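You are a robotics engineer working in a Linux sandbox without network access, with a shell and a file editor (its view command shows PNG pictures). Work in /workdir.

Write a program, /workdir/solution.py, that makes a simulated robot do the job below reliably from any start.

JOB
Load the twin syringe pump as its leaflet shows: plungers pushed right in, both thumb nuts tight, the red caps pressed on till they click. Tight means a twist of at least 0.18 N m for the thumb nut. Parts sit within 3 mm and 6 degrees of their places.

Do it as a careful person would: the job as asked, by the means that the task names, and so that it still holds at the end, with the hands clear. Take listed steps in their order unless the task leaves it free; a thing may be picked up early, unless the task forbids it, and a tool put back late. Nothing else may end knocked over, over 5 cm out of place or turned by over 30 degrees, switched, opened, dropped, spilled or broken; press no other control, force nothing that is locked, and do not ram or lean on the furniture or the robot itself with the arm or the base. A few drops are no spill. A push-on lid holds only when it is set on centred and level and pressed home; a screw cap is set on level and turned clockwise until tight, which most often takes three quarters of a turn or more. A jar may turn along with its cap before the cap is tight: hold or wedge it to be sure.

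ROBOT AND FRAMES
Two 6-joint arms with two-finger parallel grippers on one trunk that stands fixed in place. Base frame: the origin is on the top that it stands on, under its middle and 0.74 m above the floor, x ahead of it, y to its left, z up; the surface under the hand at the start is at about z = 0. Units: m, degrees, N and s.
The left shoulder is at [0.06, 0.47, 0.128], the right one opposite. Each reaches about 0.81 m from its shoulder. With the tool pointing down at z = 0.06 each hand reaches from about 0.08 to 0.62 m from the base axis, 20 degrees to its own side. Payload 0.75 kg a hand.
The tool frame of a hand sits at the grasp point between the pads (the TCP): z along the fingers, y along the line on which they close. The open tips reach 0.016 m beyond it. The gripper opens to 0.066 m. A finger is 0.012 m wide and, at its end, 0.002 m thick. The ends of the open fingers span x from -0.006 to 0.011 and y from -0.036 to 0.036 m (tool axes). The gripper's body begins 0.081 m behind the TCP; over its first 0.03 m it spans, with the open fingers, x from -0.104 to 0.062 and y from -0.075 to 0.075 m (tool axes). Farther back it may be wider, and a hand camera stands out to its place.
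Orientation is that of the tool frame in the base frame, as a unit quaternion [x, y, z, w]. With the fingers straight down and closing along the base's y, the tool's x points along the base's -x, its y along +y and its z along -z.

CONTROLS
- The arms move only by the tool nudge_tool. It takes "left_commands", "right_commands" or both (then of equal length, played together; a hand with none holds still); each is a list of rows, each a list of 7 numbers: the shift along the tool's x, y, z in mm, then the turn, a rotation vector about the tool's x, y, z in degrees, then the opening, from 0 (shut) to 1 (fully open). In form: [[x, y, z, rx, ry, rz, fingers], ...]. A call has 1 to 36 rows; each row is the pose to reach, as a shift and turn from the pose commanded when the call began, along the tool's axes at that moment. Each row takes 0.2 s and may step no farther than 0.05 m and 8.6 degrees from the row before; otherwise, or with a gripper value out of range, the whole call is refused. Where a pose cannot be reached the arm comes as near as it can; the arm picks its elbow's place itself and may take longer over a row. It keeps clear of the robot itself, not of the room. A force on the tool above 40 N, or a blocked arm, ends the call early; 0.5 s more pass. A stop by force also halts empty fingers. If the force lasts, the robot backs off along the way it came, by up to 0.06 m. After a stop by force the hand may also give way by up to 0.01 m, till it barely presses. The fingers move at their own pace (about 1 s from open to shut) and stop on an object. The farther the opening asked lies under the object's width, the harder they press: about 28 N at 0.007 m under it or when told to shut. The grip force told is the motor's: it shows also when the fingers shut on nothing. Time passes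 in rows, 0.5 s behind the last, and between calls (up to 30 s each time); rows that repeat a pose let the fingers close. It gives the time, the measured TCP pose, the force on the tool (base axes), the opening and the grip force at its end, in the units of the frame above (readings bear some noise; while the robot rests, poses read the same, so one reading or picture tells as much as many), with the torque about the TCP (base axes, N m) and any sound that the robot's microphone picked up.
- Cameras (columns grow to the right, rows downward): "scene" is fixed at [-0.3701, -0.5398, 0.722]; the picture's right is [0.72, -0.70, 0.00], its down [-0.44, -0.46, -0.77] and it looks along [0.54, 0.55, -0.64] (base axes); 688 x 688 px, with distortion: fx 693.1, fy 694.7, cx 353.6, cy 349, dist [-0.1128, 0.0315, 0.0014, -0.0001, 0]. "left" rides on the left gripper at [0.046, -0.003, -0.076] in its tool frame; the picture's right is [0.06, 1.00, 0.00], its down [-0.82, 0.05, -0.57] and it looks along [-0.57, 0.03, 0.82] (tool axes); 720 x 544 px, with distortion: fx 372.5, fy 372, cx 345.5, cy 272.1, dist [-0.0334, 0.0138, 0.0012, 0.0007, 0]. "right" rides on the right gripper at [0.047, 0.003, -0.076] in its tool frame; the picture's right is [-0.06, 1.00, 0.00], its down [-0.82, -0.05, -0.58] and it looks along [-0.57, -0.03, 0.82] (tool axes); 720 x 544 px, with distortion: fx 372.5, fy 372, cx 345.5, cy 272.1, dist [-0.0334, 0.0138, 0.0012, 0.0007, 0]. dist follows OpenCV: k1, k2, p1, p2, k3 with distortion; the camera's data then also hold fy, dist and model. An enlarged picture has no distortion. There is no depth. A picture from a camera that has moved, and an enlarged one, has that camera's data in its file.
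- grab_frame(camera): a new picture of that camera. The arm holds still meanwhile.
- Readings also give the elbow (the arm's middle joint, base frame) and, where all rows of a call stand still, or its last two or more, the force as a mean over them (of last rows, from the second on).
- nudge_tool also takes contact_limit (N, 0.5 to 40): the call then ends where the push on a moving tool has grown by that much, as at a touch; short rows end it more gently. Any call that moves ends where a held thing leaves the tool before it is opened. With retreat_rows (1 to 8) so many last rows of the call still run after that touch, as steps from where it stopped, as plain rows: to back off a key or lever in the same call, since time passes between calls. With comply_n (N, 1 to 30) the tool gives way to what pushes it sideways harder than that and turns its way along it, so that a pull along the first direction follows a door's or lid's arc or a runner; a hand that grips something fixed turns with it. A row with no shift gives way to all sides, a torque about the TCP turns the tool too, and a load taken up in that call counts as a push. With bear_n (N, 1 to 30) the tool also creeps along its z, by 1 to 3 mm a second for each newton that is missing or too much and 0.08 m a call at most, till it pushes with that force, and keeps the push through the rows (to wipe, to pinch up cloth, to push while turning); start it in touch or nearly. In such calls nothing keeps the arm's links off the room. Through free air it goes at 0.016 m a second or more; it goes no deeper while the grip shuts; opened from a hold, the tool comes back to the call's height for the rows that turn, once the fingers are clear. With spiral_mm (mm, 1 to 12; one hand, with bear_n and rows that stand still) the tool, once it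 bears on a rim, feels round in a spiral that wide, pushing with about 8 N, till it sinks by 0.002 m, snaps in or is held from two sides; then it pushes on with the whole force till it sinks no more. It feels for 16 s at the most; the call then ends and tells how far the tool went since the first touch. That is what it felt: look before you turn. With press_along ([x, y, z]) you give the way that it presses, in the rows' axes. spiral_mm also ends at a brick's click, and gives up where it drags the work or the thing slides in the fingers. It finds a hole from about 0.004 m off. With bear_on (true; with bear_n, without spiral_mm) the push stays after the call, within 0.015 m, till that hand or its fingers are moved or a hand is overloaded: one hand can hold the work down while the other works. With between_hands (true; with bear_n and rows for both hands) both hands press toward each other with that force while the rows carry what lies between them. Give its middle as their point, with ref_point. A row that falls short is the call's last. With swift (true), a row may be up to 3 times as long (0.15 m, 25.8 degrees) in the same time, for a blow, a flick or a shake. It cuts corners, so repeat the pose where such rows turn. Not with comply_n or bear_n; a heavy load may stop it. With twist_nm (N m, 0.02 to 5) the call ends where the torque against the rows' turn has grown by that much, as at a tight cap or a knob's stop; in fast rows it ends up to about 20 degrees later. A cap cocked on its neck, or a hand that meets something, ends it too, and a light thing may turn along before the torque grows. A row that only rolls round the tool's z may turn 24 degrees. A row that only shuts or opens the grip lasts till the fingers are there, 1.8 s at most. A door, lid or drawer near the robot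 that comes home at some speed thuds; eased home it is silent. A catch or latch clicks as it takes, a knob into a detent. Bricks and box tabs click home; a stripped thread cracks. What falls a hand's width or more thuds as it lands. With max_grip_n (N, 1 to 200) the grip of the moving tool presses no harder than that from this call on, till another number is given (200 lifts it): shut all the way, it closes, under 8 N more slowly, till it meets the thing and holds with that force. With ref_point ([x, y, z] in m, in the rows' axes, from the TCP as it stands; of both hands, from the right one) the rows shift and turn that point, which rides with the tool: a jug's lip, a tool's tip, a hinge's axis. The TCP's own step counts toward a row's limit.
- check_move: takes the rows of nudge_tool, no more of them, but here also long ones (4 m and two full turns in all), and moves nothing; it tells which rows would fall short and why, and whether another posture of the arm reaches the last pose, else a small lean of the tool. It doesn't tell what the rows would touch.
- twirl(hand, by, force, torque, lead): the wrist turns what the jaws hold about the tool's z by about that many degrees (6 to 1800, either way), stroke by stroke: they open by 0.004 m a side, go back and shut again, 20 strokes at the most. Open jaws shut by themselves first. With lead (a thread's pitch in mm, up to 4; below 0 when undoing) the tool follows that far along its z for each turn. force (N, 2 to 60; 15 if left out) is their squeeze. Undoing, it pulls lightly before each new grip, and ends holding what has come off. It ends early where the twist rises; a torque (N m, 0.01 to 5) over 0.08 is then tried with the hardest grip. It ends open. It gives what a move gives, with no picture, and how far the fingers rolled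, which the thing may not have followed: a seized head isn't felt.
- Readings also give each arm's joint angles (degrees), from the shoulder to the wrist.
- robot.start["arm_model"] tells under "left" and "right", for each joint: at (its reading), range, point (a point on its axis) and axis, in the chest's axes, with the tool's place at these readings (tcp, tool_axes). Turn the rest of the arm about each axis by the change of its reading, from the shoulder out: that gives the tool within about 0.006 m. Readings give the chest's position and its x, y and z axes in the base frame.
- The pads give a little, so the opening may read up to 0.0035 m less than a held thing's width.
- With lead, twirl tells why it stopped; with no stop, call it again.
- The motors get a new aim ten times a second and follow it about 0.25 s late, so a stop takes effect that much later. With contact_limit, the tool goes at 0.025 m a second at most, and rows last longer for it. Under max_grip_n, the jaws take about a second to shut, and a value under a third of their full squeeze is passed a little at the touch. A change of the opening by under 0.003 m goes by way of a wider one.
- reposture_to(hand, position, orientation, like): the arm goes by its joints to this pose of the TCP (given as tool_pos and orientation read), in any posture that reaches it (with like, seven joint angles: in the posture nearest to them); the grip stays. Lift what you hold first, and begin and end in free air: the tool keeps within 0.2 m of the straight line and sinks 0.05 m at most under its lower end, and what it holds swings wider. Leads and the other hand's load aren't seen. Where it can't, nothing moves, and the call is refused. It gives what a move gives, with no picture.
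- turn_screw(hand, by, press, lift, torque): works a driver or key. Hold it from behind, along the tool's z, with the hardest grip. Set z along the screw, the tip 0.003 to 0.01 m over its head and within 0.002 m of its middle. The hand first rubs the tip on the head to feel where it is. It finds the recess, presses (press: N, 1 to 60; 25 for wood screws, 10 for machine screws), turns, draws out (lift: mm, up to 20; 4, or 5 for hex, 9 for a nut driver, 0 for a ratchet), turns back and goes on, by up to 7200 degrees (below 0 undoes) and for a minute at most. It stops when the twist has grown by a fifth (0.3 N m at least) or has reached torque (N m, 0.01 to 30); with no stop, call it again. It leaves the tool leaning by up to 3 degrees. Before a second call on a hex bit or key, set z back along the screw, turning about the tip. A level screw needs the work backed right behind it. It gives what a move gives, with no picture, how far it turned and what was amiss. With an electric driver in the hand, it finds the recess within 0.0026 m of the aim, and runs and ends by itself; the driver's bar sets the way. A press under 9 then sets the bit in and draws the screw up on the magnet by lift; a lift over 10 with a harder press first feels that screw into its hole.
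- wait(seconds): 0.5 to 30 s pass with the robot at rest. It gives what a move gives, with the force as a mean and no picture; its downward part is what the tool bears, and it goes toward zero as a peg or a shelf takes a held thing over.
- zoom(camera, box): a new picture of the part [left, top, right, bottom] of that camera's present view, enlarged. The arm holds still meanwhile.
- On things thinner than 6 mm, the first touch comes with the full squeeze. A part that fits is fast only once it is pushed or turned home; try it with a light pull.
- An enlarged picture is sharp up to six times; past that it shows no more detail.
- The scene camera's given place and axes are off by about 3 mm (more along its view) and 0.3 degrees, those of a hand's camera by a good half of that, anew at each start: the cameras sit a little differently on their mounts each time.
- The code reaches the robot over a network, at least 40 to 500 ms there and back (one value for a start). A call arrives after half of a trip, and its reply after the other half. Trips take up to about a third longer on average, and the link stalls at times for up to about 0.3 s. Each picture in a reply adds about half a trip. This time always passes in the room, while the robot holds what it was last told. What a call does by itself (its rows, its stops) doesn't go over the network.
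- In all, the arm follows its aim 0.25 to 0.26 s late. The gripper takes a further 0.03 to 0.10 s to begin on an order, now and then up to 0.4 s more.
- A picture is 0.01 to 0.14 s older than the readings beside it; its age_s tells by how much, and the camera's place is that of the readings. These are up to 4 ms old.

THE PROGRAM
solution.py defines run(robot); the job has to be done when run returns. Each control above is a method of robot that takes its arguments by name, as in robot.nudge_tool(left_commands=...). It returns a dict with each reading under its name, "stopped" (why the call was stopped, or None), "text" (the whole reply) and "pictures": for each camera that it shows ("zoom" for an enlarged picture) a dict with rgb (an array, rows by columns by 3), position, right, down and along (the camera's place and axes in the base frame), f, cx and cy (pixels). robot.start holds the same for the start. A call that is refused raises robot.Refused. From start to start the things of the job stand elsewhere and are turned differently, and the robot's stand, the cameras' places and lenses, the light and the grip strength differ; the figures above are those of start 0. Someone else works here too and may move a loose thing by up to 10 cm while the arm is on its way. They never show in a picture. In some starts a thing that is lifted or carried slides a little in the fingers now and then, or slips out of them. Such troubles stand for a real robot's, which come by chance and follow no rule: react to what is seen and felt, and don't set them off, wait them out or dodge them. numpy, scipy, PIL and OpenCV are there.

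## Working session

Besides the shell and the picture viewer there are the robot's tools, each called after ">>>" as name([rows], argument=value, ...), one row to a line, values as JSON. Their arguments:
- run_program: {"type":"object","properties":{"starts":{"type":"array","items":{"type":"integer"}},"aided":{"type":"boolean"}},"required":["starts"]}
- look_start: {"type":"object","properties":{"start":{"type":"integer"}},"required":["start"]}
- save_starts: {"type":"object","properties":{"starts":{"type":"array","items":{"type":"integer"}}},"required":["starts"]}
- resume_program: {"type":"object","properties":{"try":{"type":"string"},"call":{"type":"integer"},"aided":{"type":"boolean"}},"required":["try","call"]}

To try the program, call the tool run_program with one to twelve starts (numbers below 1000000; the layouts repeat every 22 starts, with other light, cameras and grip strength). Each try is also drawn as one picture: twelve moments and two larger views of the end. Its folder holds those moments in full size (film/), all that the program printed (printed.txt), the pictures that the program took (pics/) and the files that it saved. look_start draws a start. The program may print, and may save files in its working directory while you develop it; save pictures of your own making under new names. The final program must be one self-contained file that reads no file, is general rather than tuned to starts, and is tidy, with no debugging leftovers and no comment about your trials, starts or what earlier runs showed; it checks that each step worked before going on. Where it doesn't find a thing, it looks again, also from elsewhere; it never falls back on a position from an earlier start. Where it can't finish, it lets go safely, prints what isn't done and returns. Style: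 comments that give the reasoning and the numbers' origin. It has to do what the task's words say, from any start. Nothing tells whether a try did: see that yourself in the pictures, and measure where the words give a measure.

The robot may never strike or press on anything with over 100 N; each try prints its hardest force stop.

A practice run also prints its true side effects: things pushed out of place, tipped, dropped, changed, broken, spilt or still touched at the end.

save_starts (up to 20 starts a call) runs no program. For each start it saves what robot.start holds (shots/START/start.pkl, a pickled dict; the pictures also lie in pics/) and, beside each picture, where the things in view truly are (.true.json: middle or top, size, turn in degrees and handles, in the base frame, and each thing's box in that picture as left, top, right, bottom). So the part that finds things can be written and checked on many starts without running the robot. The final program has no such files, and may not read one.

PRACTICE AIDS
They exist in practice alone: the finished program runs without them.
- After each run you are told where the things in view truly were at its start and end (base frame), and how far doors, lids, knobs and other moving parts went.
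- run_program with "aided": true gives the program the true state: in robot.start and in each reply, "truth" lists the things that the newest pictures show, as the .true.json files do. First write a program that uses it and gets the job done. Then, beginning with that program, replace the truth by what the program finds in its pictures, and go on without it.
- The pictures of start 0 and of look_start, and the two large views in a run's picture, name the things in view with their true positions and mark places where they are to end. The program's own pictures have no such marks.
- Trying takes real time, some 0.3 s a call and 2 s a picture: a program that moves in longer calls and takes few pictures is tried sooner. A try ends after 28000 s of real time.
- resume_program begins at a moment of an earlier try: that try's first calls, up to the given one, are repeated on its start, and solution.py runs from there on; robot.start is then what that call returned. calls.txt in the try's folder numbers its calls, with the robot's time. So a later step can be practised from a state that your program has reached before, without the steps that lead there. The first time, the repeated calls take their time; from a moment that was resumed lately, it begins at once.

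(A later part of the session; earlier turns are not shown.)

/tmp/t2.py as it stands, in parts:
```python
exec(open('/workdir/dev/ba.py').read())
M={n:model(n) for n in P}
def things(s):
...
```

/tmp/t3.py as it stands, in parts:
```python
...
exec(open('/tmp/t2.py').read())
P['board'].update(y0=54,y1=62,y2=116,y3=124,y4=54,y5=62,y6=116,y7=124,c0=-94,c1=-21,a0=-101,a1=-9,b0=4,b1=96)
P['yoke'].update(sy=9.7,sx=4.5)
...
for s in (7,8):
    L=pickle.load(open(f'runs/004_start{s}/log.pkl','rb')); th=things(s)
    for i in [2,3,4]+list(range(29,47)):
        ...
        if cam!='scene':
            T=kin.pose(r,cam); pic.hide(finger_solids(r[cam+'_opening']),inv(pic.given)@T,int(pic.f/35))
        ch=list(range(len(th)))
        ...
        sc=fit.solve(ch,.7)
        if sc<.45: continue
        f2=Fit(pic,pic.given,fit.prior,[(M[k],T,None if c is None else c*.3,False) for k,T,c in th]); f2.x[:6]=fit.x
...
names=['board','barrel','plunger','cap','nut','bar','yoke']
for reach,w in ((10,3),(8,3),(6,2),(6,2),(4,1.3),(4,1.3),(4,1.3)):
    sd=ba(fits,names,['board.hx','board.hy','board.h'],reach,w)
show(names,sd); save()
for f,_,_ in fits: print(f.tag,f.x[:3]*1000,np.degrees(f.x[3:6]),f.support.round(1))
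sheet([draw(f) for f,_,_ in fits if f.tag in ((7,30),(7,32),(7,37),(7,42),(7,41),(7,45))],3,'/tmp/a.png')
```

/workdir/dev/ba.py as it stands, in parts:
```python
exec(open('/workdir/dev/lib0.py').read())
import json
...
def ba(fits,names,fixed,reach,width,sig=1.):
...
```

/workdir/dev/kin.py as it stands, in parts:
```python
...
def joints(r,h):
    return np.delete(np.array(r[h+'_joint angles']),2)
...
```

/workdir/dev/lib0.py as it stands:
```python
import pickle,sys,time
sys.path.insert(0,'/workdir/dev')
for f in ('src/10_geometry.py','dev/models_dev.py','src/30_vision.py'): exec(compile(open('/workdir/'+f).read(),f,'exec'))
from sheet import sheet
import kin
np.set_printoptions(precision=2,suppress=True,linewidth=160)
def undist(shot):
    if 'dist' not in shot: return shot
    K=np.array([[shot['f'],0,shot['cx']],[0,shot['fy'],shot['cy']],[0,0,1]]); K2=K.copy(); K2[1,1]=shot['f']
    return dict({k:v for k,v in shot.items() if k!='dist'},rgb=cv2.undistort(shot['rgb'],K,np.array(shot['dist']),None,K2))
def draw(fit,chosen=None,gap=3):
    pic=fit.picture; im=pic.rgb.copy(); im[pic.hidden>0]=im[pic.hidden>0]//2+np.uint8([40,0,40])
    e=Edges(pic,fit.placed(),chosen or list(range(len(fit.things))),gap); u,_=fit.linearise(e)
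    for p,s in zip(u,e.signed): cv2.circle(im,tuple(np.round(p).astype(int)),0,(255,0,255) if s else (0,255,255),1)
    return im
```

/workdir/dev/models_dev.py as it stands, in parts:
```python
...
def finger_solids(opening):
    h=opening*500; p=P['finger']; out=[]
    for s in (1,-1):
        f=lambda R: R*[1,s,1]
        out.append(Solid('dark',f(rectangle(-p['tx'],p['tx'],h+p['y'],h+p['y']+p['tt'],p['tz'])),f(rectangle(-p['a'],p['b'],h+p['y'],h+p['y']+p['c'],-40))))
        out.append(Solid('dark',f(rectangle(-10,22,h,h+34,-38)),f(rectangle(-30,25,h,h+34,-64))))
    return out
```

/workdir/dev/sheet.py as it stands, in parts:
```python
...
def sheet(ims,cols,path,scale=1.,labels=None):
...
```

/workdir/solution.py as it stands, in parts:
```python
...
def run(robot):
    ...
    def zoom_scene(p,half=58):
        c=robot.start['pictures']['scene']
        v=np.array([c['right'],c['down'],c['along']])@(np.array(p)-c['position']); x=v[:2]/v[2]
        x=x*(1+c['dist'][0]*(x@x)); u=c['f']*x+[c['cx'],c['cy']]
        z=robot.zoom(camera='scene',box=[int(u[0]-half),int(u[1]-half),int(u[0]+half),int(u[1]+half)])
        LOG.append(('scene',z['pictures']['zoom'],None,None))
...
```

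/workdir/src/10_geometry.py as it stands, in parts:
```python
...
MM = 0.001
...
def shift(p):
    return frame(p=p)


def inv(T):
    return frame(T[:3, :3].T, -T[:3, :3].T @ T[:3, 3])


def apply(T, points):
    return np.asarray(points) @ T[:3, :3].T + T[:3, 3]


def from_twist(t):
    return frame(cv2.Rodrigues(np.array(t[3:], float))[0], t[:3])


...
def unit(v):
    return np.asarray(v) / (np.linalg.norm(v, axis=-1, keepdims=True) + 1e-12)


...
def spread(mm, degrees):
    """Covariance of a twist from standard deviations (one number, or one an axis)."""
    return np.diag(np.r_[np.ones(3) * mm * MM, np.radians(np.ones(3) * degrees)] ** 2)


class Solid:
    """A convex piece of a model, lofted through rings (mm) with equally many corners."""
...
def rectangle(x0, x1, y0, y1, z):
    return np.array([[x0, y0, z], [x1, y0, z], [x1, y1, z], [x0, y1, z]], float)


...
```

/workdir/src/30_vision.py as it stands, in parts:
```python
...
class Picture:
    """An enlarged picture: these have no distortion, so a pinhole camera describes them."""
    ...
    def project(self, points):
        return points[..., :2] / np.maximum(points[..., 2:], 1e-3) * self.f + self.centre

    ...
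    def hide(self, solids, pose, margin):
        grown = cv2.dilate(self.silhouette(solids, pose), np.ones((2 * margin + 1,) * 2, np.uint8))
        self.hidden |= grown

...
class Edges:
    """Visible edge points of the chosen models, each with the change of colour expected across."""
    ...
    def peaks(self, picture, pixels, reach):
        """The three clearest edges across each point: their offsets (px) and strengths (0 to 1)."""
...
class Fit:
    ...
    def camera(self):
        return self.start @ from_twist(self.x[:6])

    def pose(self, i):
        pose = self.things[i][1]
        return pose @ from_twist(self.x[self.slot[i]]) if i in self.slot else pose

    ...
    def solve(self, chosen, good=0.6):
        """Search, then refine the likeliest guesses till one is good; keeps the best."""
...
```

View /tmp/a.png

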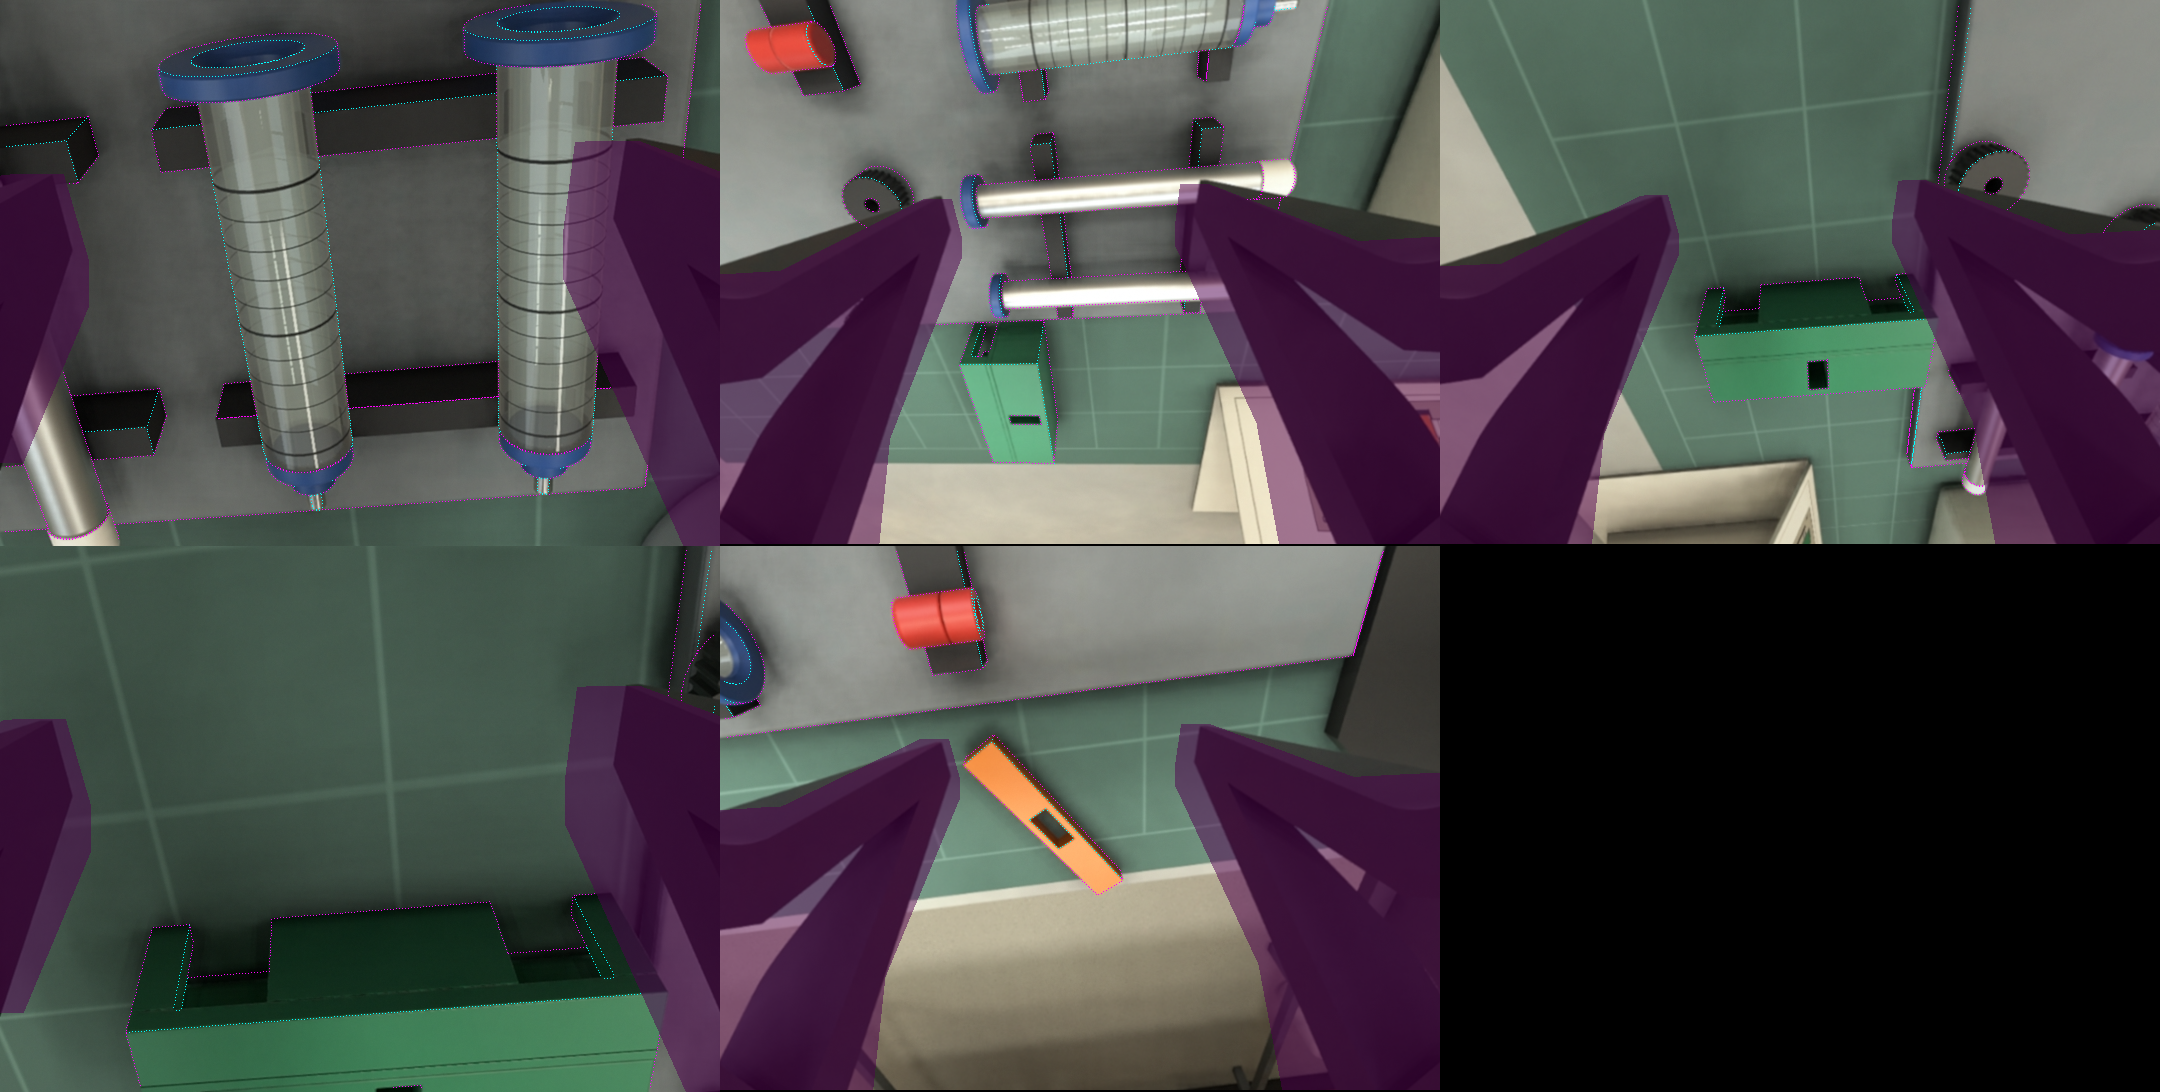

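```bash
cd /workdir; export OMP_NUM_THREADS=1 OPENBLAS_NUM_THREADS=1; python3 - <<'EOF'
s=open('/tmp/t3.py').read()
a=s.index("P['board'].update"); b=s.index("M={n")
s=s[:a]+"P['board'].update(y0=54,y1=62,y2=118,y3=126,y4=54,y5=62,y6=118,y7=126,c0=-95,c1=-20,a0=-100,a1=-10,b0=5,b1=95,d0=-28,d1=-12)\nP['cap']['c']=.5\nP['barrel']['tr']=2\nP['plunger'].update(p1=124,p2=125,pc=6)\n"+s[b:]
s=s.replace("['board.hx','board.hy','board.h']","['board.'+k for k in 'h y0 y1 y2 y3 y4 y5 y6 y7 c0 c1 a0 a1 b0 b1 d0 d1'.split()]+['cap.c','barrel.tr','plunger.pc']").replace("(10,3),(8,3),","").replace("for f,_,_ in fits: print","for f,_,_ in [x for x in fits if x[0].tag[1]<5]: print").replace("/tmp/a.png","/tmp/b.png").replace("if sc<.45","if sc<.55")
open('/tmp/t3.py','w').write(s)
EOF
python3 /tmp/t3.py | cut -c1-400 > /tmp/o1 &
cat > /tmp/t.py <<'EOF'
exec(open('/workdir/dev/lib0.py').read())
from scipy.optimize import least_squares
# fit finger lines directly
def fingers(p,o):
    tx,tt,tz,a,b,c,y,k,yb=p; h=o*500*k+y; out=[]
    for s in (1,-1):
        out.append(Solid('black',rectangle(-tx,tx,h,h+tt,tz)*[1,s,1],rectangle(-a,b,h+yb,h+yb+c,-24)*[1,s,1]))
    return out
data=[]
for s in (7,8):
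    L=pickle.load(open(f'runs/004_start{s}/log.pkl','rb'))
    for i in (7,8,9,10,24,30,31,34,36,42,45,46,47,48,49,50,51):
        cam,shot,r,cmd=L[i]; pic=Picture(undist(shot)); data.append((pic,(s,cam),inv(pic.given)@kin.pose(r,cam),r[cam+'_opening']))
keys=sorted({d[1] for d in data}); base={k:[d[2] for d in data if d[1]==k][0] for k in keys}
p0=np.array([6,2,16,8,11,20,0,1.03,0.]); x=np.r_[p0,np.zeros(6*len(keys))]
LINES=[(0,3),(1,2),(1,0),(2,6),(0,4)]
def pts(x,d,t=np.linspace(.1,.9,12)):
    pic,k,_,o=d; j=9+6*keys.index(k); T=base[k]@from_twist(x[j:j+6]*[MM,MM,MM,.01,.01,.01]); out=[];nr=[]
    for S in fingers(x[:9],o):
        u=pic.project(apply(T,S.corners)); c=u.mean(0)
        for a,b in ([(1,2),(1,0),(2,6),(0,4)] if o>.015 else [(1,2),(2,6)]):
            tt=t*.7 if (a,b)==(2,6) else t
            out.append(u[a]+(u[b]-u[a])*tt[:,None]); n=unit(u[b]-u[a])@[[0,1],[-1,0]]; nr.append(np.tile(n*np.sign(n@(u[a]-c)),(len(t),1)))
    return np.concatenate(out),np.concatenate(nr)
for reach in (30,20,12,8,5,4,3):
    obs=[]
    for d in data:
        u,n=pts(x,d); e=Edges.__new__(Edges); e.across=n; e.signed=np.ones(len(u),bool); e.change=np.tile(X,(len(u),1))
        o,st=e.peaks(d[0],u,reach); b=st*np.exp(-.5*(o/(reach/2))**2); j=b.argmax(1); obs.append((u+n*o[np.arange(len(j)),j][:,None],n,np.sqrt(b.max(1))*np.all((u>3)&(u<d[0].size-3),1)))
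    def res(x): return np.concatenate([((pts(x,d)[0]-q)*n).sum(1)*w for d,(q,n,w) in zip(data,obs)]+[x[9:]/np.tile([1.7,1.7,1.7,.3,.3,.3],len(keys)),(x[:3]-p0[:3])*[.3,.3,30]])
    r=least_squares(res,x,loss='cauchy',max_nfev=6); x=r.x; print(reach,np.median(np.abs(r.fun)),x[:9].round(3))
print(keys); print(x[9:].reshape(-1,6))
for k in keys: print(inv(base[k])[:3,3]*1000)
ims=[]
for d in [data[i] for i in (17+1,17+10,17+13,17+14,15,16)]:
    im=d[0].rgb.copy()
    for q in pts(x,d)[0]: cv2.circle(im,tuple(np.round(q).astype(int)),1,(255,0,255),1)
    ims.append(im)
sheet(ims,3,'/tmp/a.png',.8)
EOF
python3 /tmp/t.py; wait; cat /tmp/o1
```

```text
30 2.071829390772755 [ 7.05  3.27 16.01  8.37 14.02 21.45  0.26  1.01  0.36]
20 1.4034454663623295 [ 6.85  2.99 16.06  8.53 14.15 21.43  0.05  1.01  0.39]
12 0.7053203243959637 [ 6.64  2.32 16.53  8.96 14.16 21.33 -0.12  1.02 -0.04]
8 0.48228625640808376 [ 6.55  2.11 16.71  9.05 14.13 21.29 -0.15  1.02 -0.13]
5 0.28867267749836834 [ 6.46  1.97 16.84  9.09 14.13 21.26 -0.17  1.02 -0.16]
4 0.18928651829238657 [ 4.86  1.71 13.25 18.64 12.27 13.76 -0.17  0.99  3.92]
3 0.19773712633966198 [ 4.95  1.64 13.2  18.55 12.32 13.76 -0.18  0.99  3.88]
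[(7, 'left'), (7, 'right'), (8, 'left'), (8, 'right')]
[[ 3.31 -2.18  0.16  0.08 -0.58  0.74]
 [ 4.72  1.95  1.29 -0.36 -0.42 -0.42]
 [ 4.47  2.1   1.3  -0.07 -0.03  0.08]
 [ 2.23  2.2   4.03  0.   -0.45 -0.28]]
[ 45.46  -3.25 -76.47]
[ 46.39   3.43 -74.6 ]
[ 45.72  -2.66 -76.59]
[ 46.43   3.44 -75.05]
score 0.739 step 0.93
score 0.755 step 0.2
score 0.761 step 0.04
score 0.762 step 0.05
score 0.762 step 0.02
board hx=109.03 hy=159.03 h=10.00 a0=-100.00 a1=-10.00 b0=5.00 b1=95.00 y0=54.00 y1=62.00 y2=118.00 y3=126.00 hb=23.42 hp=24.53 c0=-95.00 c1=-20.00 d0=-28.00 d1=-12.00 hc=22.74 y4=54.00 y5=62.00 y6=118.00 y7=126.00
barrel fr=14.71 ft=3.86 gr=9.51 g1=80.61 br=9.33 b1=84.52 nr=4.84 n1=90.75 tr=2.00 t1=97.79(0.2) hr=9.39
plunger dr=10.70 dt=4.79 rr=6.74 r1=112.66 pr=7.03 p1=122.93(0.1) p2=124.15 pc=6.00
cap r=6.42 l=21.68 c=0.50 hr=4.26(0.1)
nut r=12.80 h=13.33 hr=3.28
bar hx=47.68(0.1) hy=7.92 h=8.01(0.1) sx=10.61(0.1) sy=4.66
yoke hx=51.95 y0=-13.88 y1=14.77(0.1) y2=24.61(0.1) y3=29.88 h=34.58(0.1) hr=29.08(0.2) sx=4.70 sy=9.73 lx=43.44(0.1) mx=24.74
(7, 2) [-0.34 -1.15  1.  ] [-0.1   0.05 -0.22] [0.8 0.8 0.9 0.8 0.8 0.  0.  0.9 0.  0.8 0. ]
(7, 3) [-0.81  0.67  1.7 ] [ 0.02  0.09 -0.18] [0.9 0.9 0.9 0.8 0.7 0.  0.9 0.  0.7 0.  0. ]
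(7, 4) [ 1.2   0.15 -0.15] [-0.01 -0.02 -0.14] [0.8 0.8 0.9 0.8 0.7 1.  0.  0.8 0.7 0.8 0.7]
(8, 2) [-3.49 -1.39 -3.3 ] [-0.17  0.08  0.13] [0.7 0.8 0.9 0.8 0.9 0.  0.9 0.8 0.9]
(8, 3) [-2.01  2.23 -3.3 ] [0.06 0.01 0.2 ] [0.8 0.8 0.8 0.8 0.7 0.  0.  0.8 0.9]
(8, 4) [-1.97 -0.12 -9.78] [-0.05 -0.02  0.23] [0.8 0.8 0.8 0.8 0.7 0.9 0.9 0.8 0.9]
```

View /tmp/a.png

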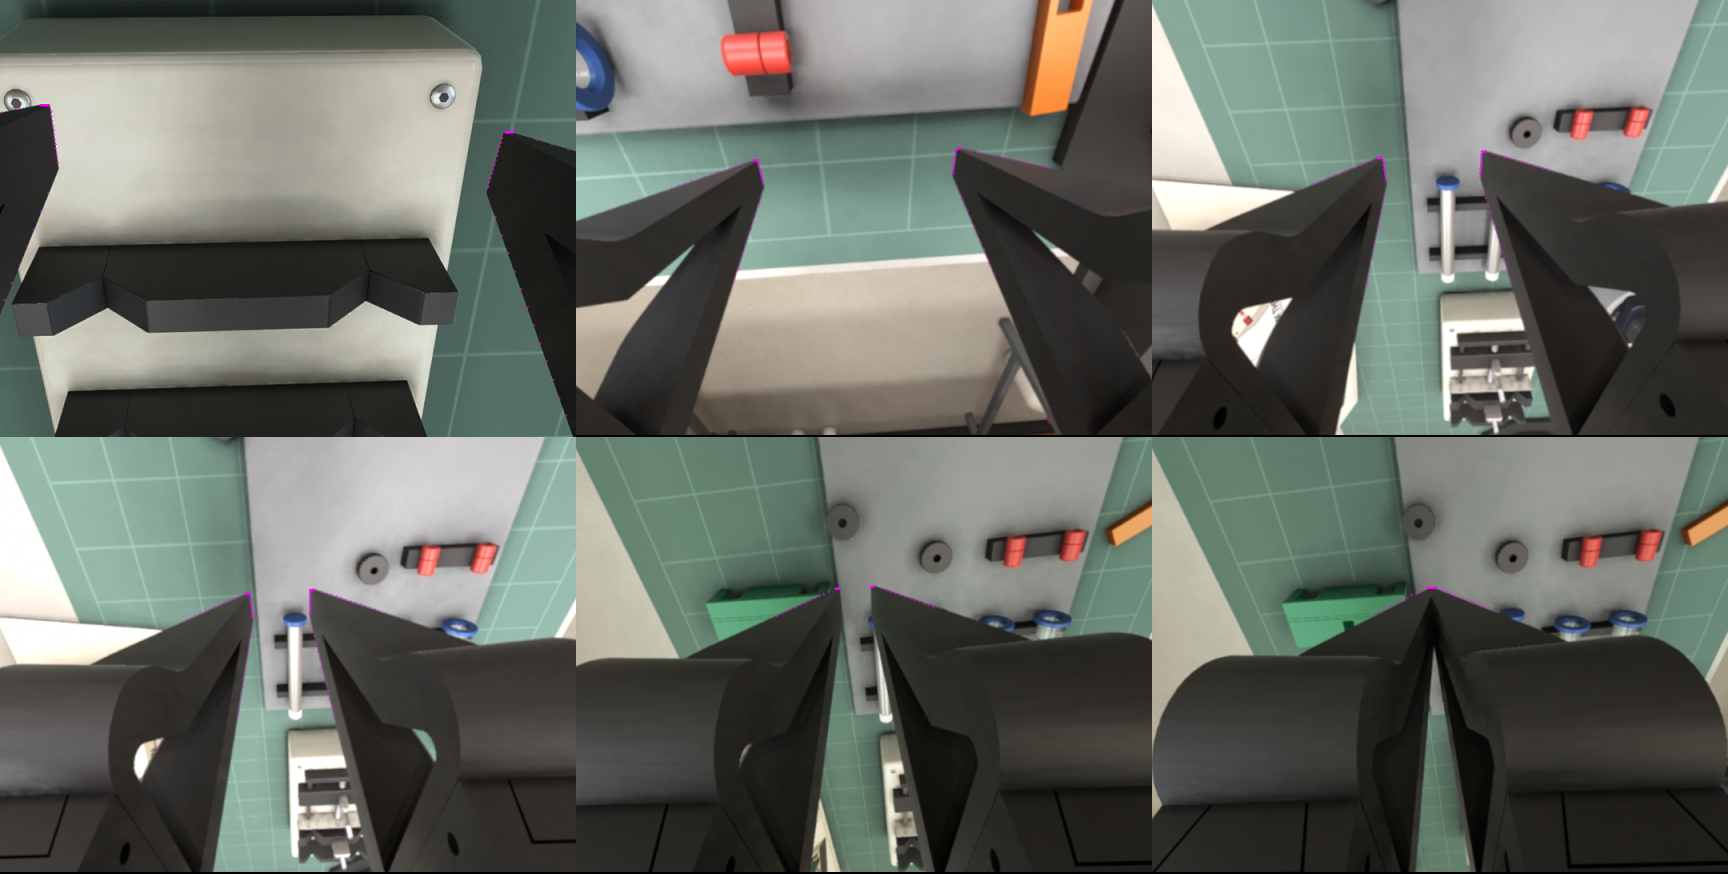

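```bash
cd /workdir; export OMP_NUM_THREADS=1 OPENBLAS_NUM_THREADS=1; cat > /tmp/t.py <<'EOF'
exec(open('/workdir/dev/ba.py').read())
from scipy.optimize import least_squares
def fingers(p,o):
    x0,x1,tt,a,b,c,y,yb=p; h=o*500+y; out=[]
    for s in (1,-1):
        out.append(Solid('black',rectangle(x0,x1,h,h+tt,16)*[1,s,1],rectangle(a,b,h+yb,h+yb+c,-22)*[1,s,1]))
    return out
data=[]
for s in (7,8):
    L=pickle.load(open(f'runs/004_start{s}/log.pkl','rb'))
    for i in (7,8,10,24,30,34,36,45,47,48,49,50,51):
        cam,shot,r,cmd=L[i]; pic=Picture(undist(shot)); data.append((pic,(s,cam),inv(pic.given)@kin.pose(r,cam),r[cam+'_opening']))
for s in (0,1,2,3,4,5,6,9,10):
    r=pickle.load(open(f'shots/{s}/start.pkl','rb'))
    for cam in ('left','right'):
        pic=Picture(undist(r['pictures'][cam])); data.append((pic,(s,cam),inv(pic.given)@kin.pose(r,cam),r[cam+'_opening']))
keys=sorted({d[1] for d in data}); base={k:[d[2] for d in data if d[1]==k][0] for k in keys}
p0=np.array([-1.7,8.3,1.65,-15.2,15.8,13.9,-.2,3.9]); x=np.r_[p0,np.zeros(6*len(keys))]
from functools import lru_cache
@lru_cache(500)
def FC(p,o): return [S.corners for S in fingers(p,o)]
def pts(x,d,t=np.linspace(.1,.9,12)):
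    pic,k,_,o=d; j=8+6*keys.index(k); T=base[k]@from_twist(x[j:j+6]*[MM,MM,MM,.01,.01,.01]); out=[];nr=[]
    for C in FC(tuple(x[:8]),o):
        u=pic.project(apply(T,C)); c=u.mean(0)
        for a,b in ([(1,2),(1,0),(2,6),(0,4)] if o>.015 else [(1,2),(2,6)]):
            tt=t*.7 if (a,b)==(2,6) else t
            out.append(u[a]+(u[b]-u[a])*tt[:,None]); n=unit(u[b]-u[a])@[[0,1],[-1,0]]; nr.append(np.tile(n*np.sign(n@(u[a]-c)),(len(t),1)))
    return np.concatenate(out),np.concatenate(nr)
for reach in (36,24,12,8,5,3,3):
    obs=[]
    for d in data:
        u,n=pts(x,d); e=Edges.__new__(Edges); e.across=n; e.signed=np.ones(len(u),bool); e.change=np.tile(X,(len(u),1))
        o,st=e.peaks(d[0],u,reach); b=st*np.exp(-.5*(o/(reach/2))**2); j=b.argmax(1); obs.append((u+n*o[np.arange(len(j)),j][:,None],n,np.sqrt(b.max(1))*np.all((u>3)&(u<d[0].size-3),1)))
    def res(x): return np.concatenate([((pts(x,d)[0]-q)*n).sum(1)*w for d,(q,n,w) in zip(data,obs)]+[x[8:]/np.tile([1.7,1.7,1.7,.2,.2,.2],len(keys)),(x[:8]-p0)*(3 if reach>10 else .1)])
    r=least_squares(res,x,loss='soft_l1',max_nfev=4); x=r.x; print(reach,np.median(np.abs(r.fun)),x[:8].round(2))
D=x[8:].reshape(-1,6); print(D.mean(0),D.std(0)); print(D[0::2].mean(0),D[1::2].mean(0))
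mount={k:inv(base[k]@from_twist(D[i]*[MM,MM,MM,.01,.01,.01])) for i,k in enumerate(keys)}
print(np.array([mount[k][:3,3]*1000 for k in keys[:8]]))
pickle.dump(mount,open('dev/mount.pkl','wb'))
EOF
python3 /tmp/t.py
cat > /tmp/t4.py <<'EOF'
__name__='x'
exec(open('/tmp/t2.py').read())
mount=pickle.load(open('dev/mount.pkl','rb')); out=[]
for s in (7,8):
    L=pickle.load(open(f'runs/004_start{s}/log.pkl','rb')); th=things(s)+[('pump',shift([.18,.12,0]),None)]
    for i in list(range(5,46,2)):
        cam,shot,r,cmd=L[i]; pic=Picture(undist(shot))
        T=kin.pose(r,cam); pic.hide(finger_solids(r[cam+'_opening']),inv(pic.given)@T,int(pic.f/35))
        fit=Fit(pic,pic.given,spread(6,3),[(M[k],T,None,False) for k,T,c in th])
        sc=fit.solve(list(range(len(th))),.7)
        if sc<.6: continue
        Tt=fit.camera()@inv(mount[s,cam]); q=kin.joints(r,cam)
        print(s,cam[0],i,round(sc,2),q.round(0),'true-read',kin.ik(cam,Tt)-kin.ik(cam,T),'read-cmd',kin.ik(cam,T)-kin.ik(cam,cmd))
        out.append((s,cam,T,Tt,cmd))
pickle.dump(out,open('dev/err.pkl','wb'))
EOF
python3 /tmp/t4.py | tr -s ' '
```

```text
36 1.8567631930009953 [ -1.9    7.78   2.32 -15.34  16.46  14.12  -0.66   3.89]
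24 1.4379793389373048 [ -1.84   8.17   2.21 -15.3   16.12  14.02  -0.41   3.87]
12 0.6000501028310031 [ -1.85   8.29   1.63 -15.41  16.22  14.03  -0.43   3.89]
8 0.32646240119447656 [ -1.74   8.33   1.59 -15.44  16.03  13.97  -0.36   3.93]
5 0.20030687203824332 [ -1.59   8.32   1.52 -15.86  16.    13.94  -0.37   4.05]
3 0.13072804154706763 [ -2.04   7.95   1.56 -15.65  15.95  13.07  -0.15   3.77]
3 0.11653378527918525 [ -2.06   7.94   1.57 -15.76  15.82  13.42  -0.16   3.81]
[ 0.07  0.29  1.02 -0.04 -0.01  0.01] [1.42 1.41 1.76 0.13 0.14 0.32]
[ 0.25 -0.2   0.16  0.04 -0.03  0.14] [-0.12  0.78  1.88 -0.12  0.   -0.11]
[[ 46.86  -2.06 -74.52]
 [ 49.4    2.12 -77.78]
 [ 46.07  -2.94 -74.04]
 [ 43.95   2.4  -75.26]
 [ 45.73  -2.48 -76.04]
 [ 48.01   2.96 -77.82]
 [ 47.11  -2.69 -78.22]
 [ 46.76   2.89 -76.9 ]]
7 l 5 0.67 [ 66. -13. 111. 0. 81. -24.] true-read [-1.08 -1.03 2.47 1.8 -2.02 1.59] read-cmd [-0.39 -1.58 1.42 0.05 -0.35 0.09]
7 l 7 0.68 [ 63. -16. 124. 0. 72. -27.] true-read [-1.36 -0.58 2.15 1.99 -1.99 1.12] read-cmd [ 0.28 -0.47 0.29 0.05 -0.43 0.43]
7 l 9 0.67 [ 71. 2. 100. -0. 77. -19.] true-read [-0.93 -0.97 2.93 1.81 -2.82 1.6 ] read-cmd [ 0.22 -1.2 1.48 -0.05 -0.64 0.15]
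7 l 11 0.68 [ 77. -6. 110. -0. 76. 77.] true-read [-0.08 0.18 1.44 0.97 -1.13 2.77] read-cmd [-0.14 -0.1 0.25 -0.29 -0.45 -0.3 ]
7 l 15 0.79 [ 88. -5. 117. -0. 68. 88.] true-read [-0.16 0.45 1.36 1.06 -1.17 2.79] read-cmd [-0.17 -0.02 0.05 -0.49 -0.27 -0.21]
7 l 17 0.7 [ 94. 7. 101. -11. 73. 97.] true-read [-0.21 0.59 1.24 0.92 -0.77 2.86] read-cmd [ 0.08 -1.03 0.94 -0.37 -0.2 0.2 ]
7 l 19 0.73 [ 61. 2. 100. 0. 77. -119.] true-read [-0.73 0.69 0.7 1.58 -0.62 1.83] read-cmd [ 0.01 -0.84 0.27 0.27 -0.6 0.07]
7 l 21 0.62 [ 65. 15. 83. 0. 82. -115.] true-read [-0.82 -1.04 2.82 1.86 -2.51 1.6 ] read-cmd [-0.4 -1.25 1.7 0.19 -0.87 -0.43]
7 r 25 0.84 [ 77. 36. 52. -1. 92. -14.] true-read [-0.84 0.69 0.86 -0.1 1.28 1.43] read-cmd [-0.21 0.42 0.38 -0.76 -0.06 -0.23]
7 r 27 0.82 [ 77. 36. 53. 2. 77. -13.] true-read [-0.85 0.77 0.8 0.1 1.37 1.29] read-cmd [-0.01 1.02 -0.53 -1.2 0.54 0.29]
7 r 29 0.65 [ 82. 1. 115. -1. 65. -7.] true-read [-1.27 0.31 0.2 -0.26 2.21 1.23] read-cmd [-0.07 0.81 0.07 -1.13 0.05 0.58]
7 r 31 0.64 [ 66. 5. 109. -1. 66. -24.] true-read [-1.34 0.61 -0.42 0.05 2.51 1.07] read-cmd [ 0.32 -0.53 0.58 -1.1 0.22 1.09]
7 r 33 0.77 [ 72. -16. 137. -1. 59. -17.] true-read [-1.89 0.75 -0.28 -0.1 2.34 0.67] read-cmd [ 0. 0.81 -0.28 -1.13 -0.15 0.74]
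7 r 35 0.74 [ 74. -12. 133. -1. 59. 74.] true-read [-1.39 0.89 -0.47 -0.42 2.48 1.33] read-cmd [ 0.05 -0.45 0.78 -0.92 -0.08 0.18]
7 r 37 0.65 [ 74. 6. 108. -1. 66. 74.] true-read [-1.1 0.21 0.19 -0.2 1.81 1.36] read-cmd [-0.32 -0.02 0.53 -0.9 -0.15 0.05]
7 r 39 0.61 [ 48. 4. 114. -0. 63. 48.] true-read [-1.68 0.24 0.11 0.86 1.28 0.2 ] read-cmd [ 0.27 0.67 0.15 -0.51 -0.31 0.62]
7 r 45 0.82 [ 98. -16. 138. -1. 59. -82.] true-read [-2.39 0.9 -0.17 0.02 2.91 -0.11] read-cmd [-0.13 1.11 -0.05 -1.37 -0.32 0.69]
8 l 5 0.68 [ 66. -11. 111. -1. 81. -23.] true-read [ 0.02 0.65 0.62 -2.59 -0.66 -2.29] read-cmd [ 0.12 0.2 0.64 -0.84 -0.14 0.73]
8 l 7 0.65 [ 63. -16. 125. -1. 72. -26.] true-read [ 0.12 0.66 0.76 -2.67 -1.11 -2.27] read-cmd [ 0.95 0.52 0.58 -0.88 -0.34 1.23]
8 l 9 0.66 [ 71. 3. 100. -1. 78. -18.] true-read [ 0.24 0.62 0.65 -2.53 -0.86 -2.17] read-cmd [ 0.33 -0.36 1.3 -0.95 -0.23 0.54]
8 l 13 0.64 [80. 8. 94. -1. 78. 80.] true-read [ 1.02 1.38 -0.36 -3.46 0.15 -1.3 ] read-cmd [ 0.04 0.29 1.22 -1.24 -0.56 0.41]
8 l 15 0.81 [ 88. -4. 118. -1. 68. 89.] true-read [ 0.94 1.48 -0.18 -3.51 -0.22 -1.26] read-cmd [-0.18 1.2 0.3 -1.16 -0.16 0.38]
8 l 17 0.67 [ 94. 8. 101. -12. 73. 97.] true-read [ 0.96 1.49 -0.42 -3.51 0.16 -1.06] read-cmd [-0.19 0.76 0.99 -1.14 -0.47 0.48]
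8 l 19 0.79 [ 61. 3. 100. -1. 77. -119.] true-read [ 1.16 1.78 -0.81 -3.67 0.61 -1.12] read-cmd [ 0.39 0.14 0.02 -0.89 -0.25 0.58]
8 l 21 0.65 [ 66. 16. 82. -1. 82. -114.] true-read [ 1.05 0.11 1.03 -3.45 -1.21 -1.32] read-cmd [-0.2 0.04 0.78 -1. -0.01 -0.06]
8 r 25 0.82 [ 77. 36. 52. -1. 92. -14.] true-read [-1.16 -0.21 1.73 0.98 0.39 -3.01] read-cmd [ 0.07 0.11 1.26 -1.05 -0.45 -0.29]
8 r 27 0.8 [ 77. 36. 54. 2. 76. -14.] true-read [-1.15 -0.28 1.93 1.23 0.27 -3.28] read-cmd [ 0.12 0.8 0.16 -1.37 0.03 0.25]
8 r 29 0.67 [ 82. 2. 115. -1. 64. -8.] true-read [-1.72 -0.54 0.91 0.97 1.33 -3.74] read-cmd [-0.33 1.18 0.23 -1.35 -0.35 0.26]
8 r 33 0.76 [ 72. -15. 137. -1. 59. -17.] true-read [-2.38 -0.12 0.38 1. 1.67 -4.5 ] read-cmd [-0.41 1.16 -0.1 -1.37 -0.58 0.47]
8 r 35 0.78 [ 74. -12. 133. -1. 59. 74.] true-read [-1.72 -0.09 0.45 0.54 1.41 -3.42] read-cmd [-0.12 0.05 0.72 -1.42 -0.28 0.51]
8 r 37 0.67 [ 74. 6. 109. -1. 66. 74.] true-read [-1.34 -0.6 0.97 0.69 0.88 -3.22] read-cmd [ 0.14 0.08 1.2 -1.36 -0.68 0.48]
8 r 39 0.75 [ 48. 4. 114. -1. 63. 48.] true-read [-1.25 1.36 -1.31 0.95 2.76 -3.13] read-cmd [ 0.12 0.71 0.13 -1.06 -0.29 0.72]
8 r 45 0.84 [ 97. -16. 138. -1. 59. -82.] true-read [-1.81 -0.11 0.63 0.26 1.94 -3.42] read-cmd [-0.59 1.28 0.04 -1.22 -0.49 0.62]
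```

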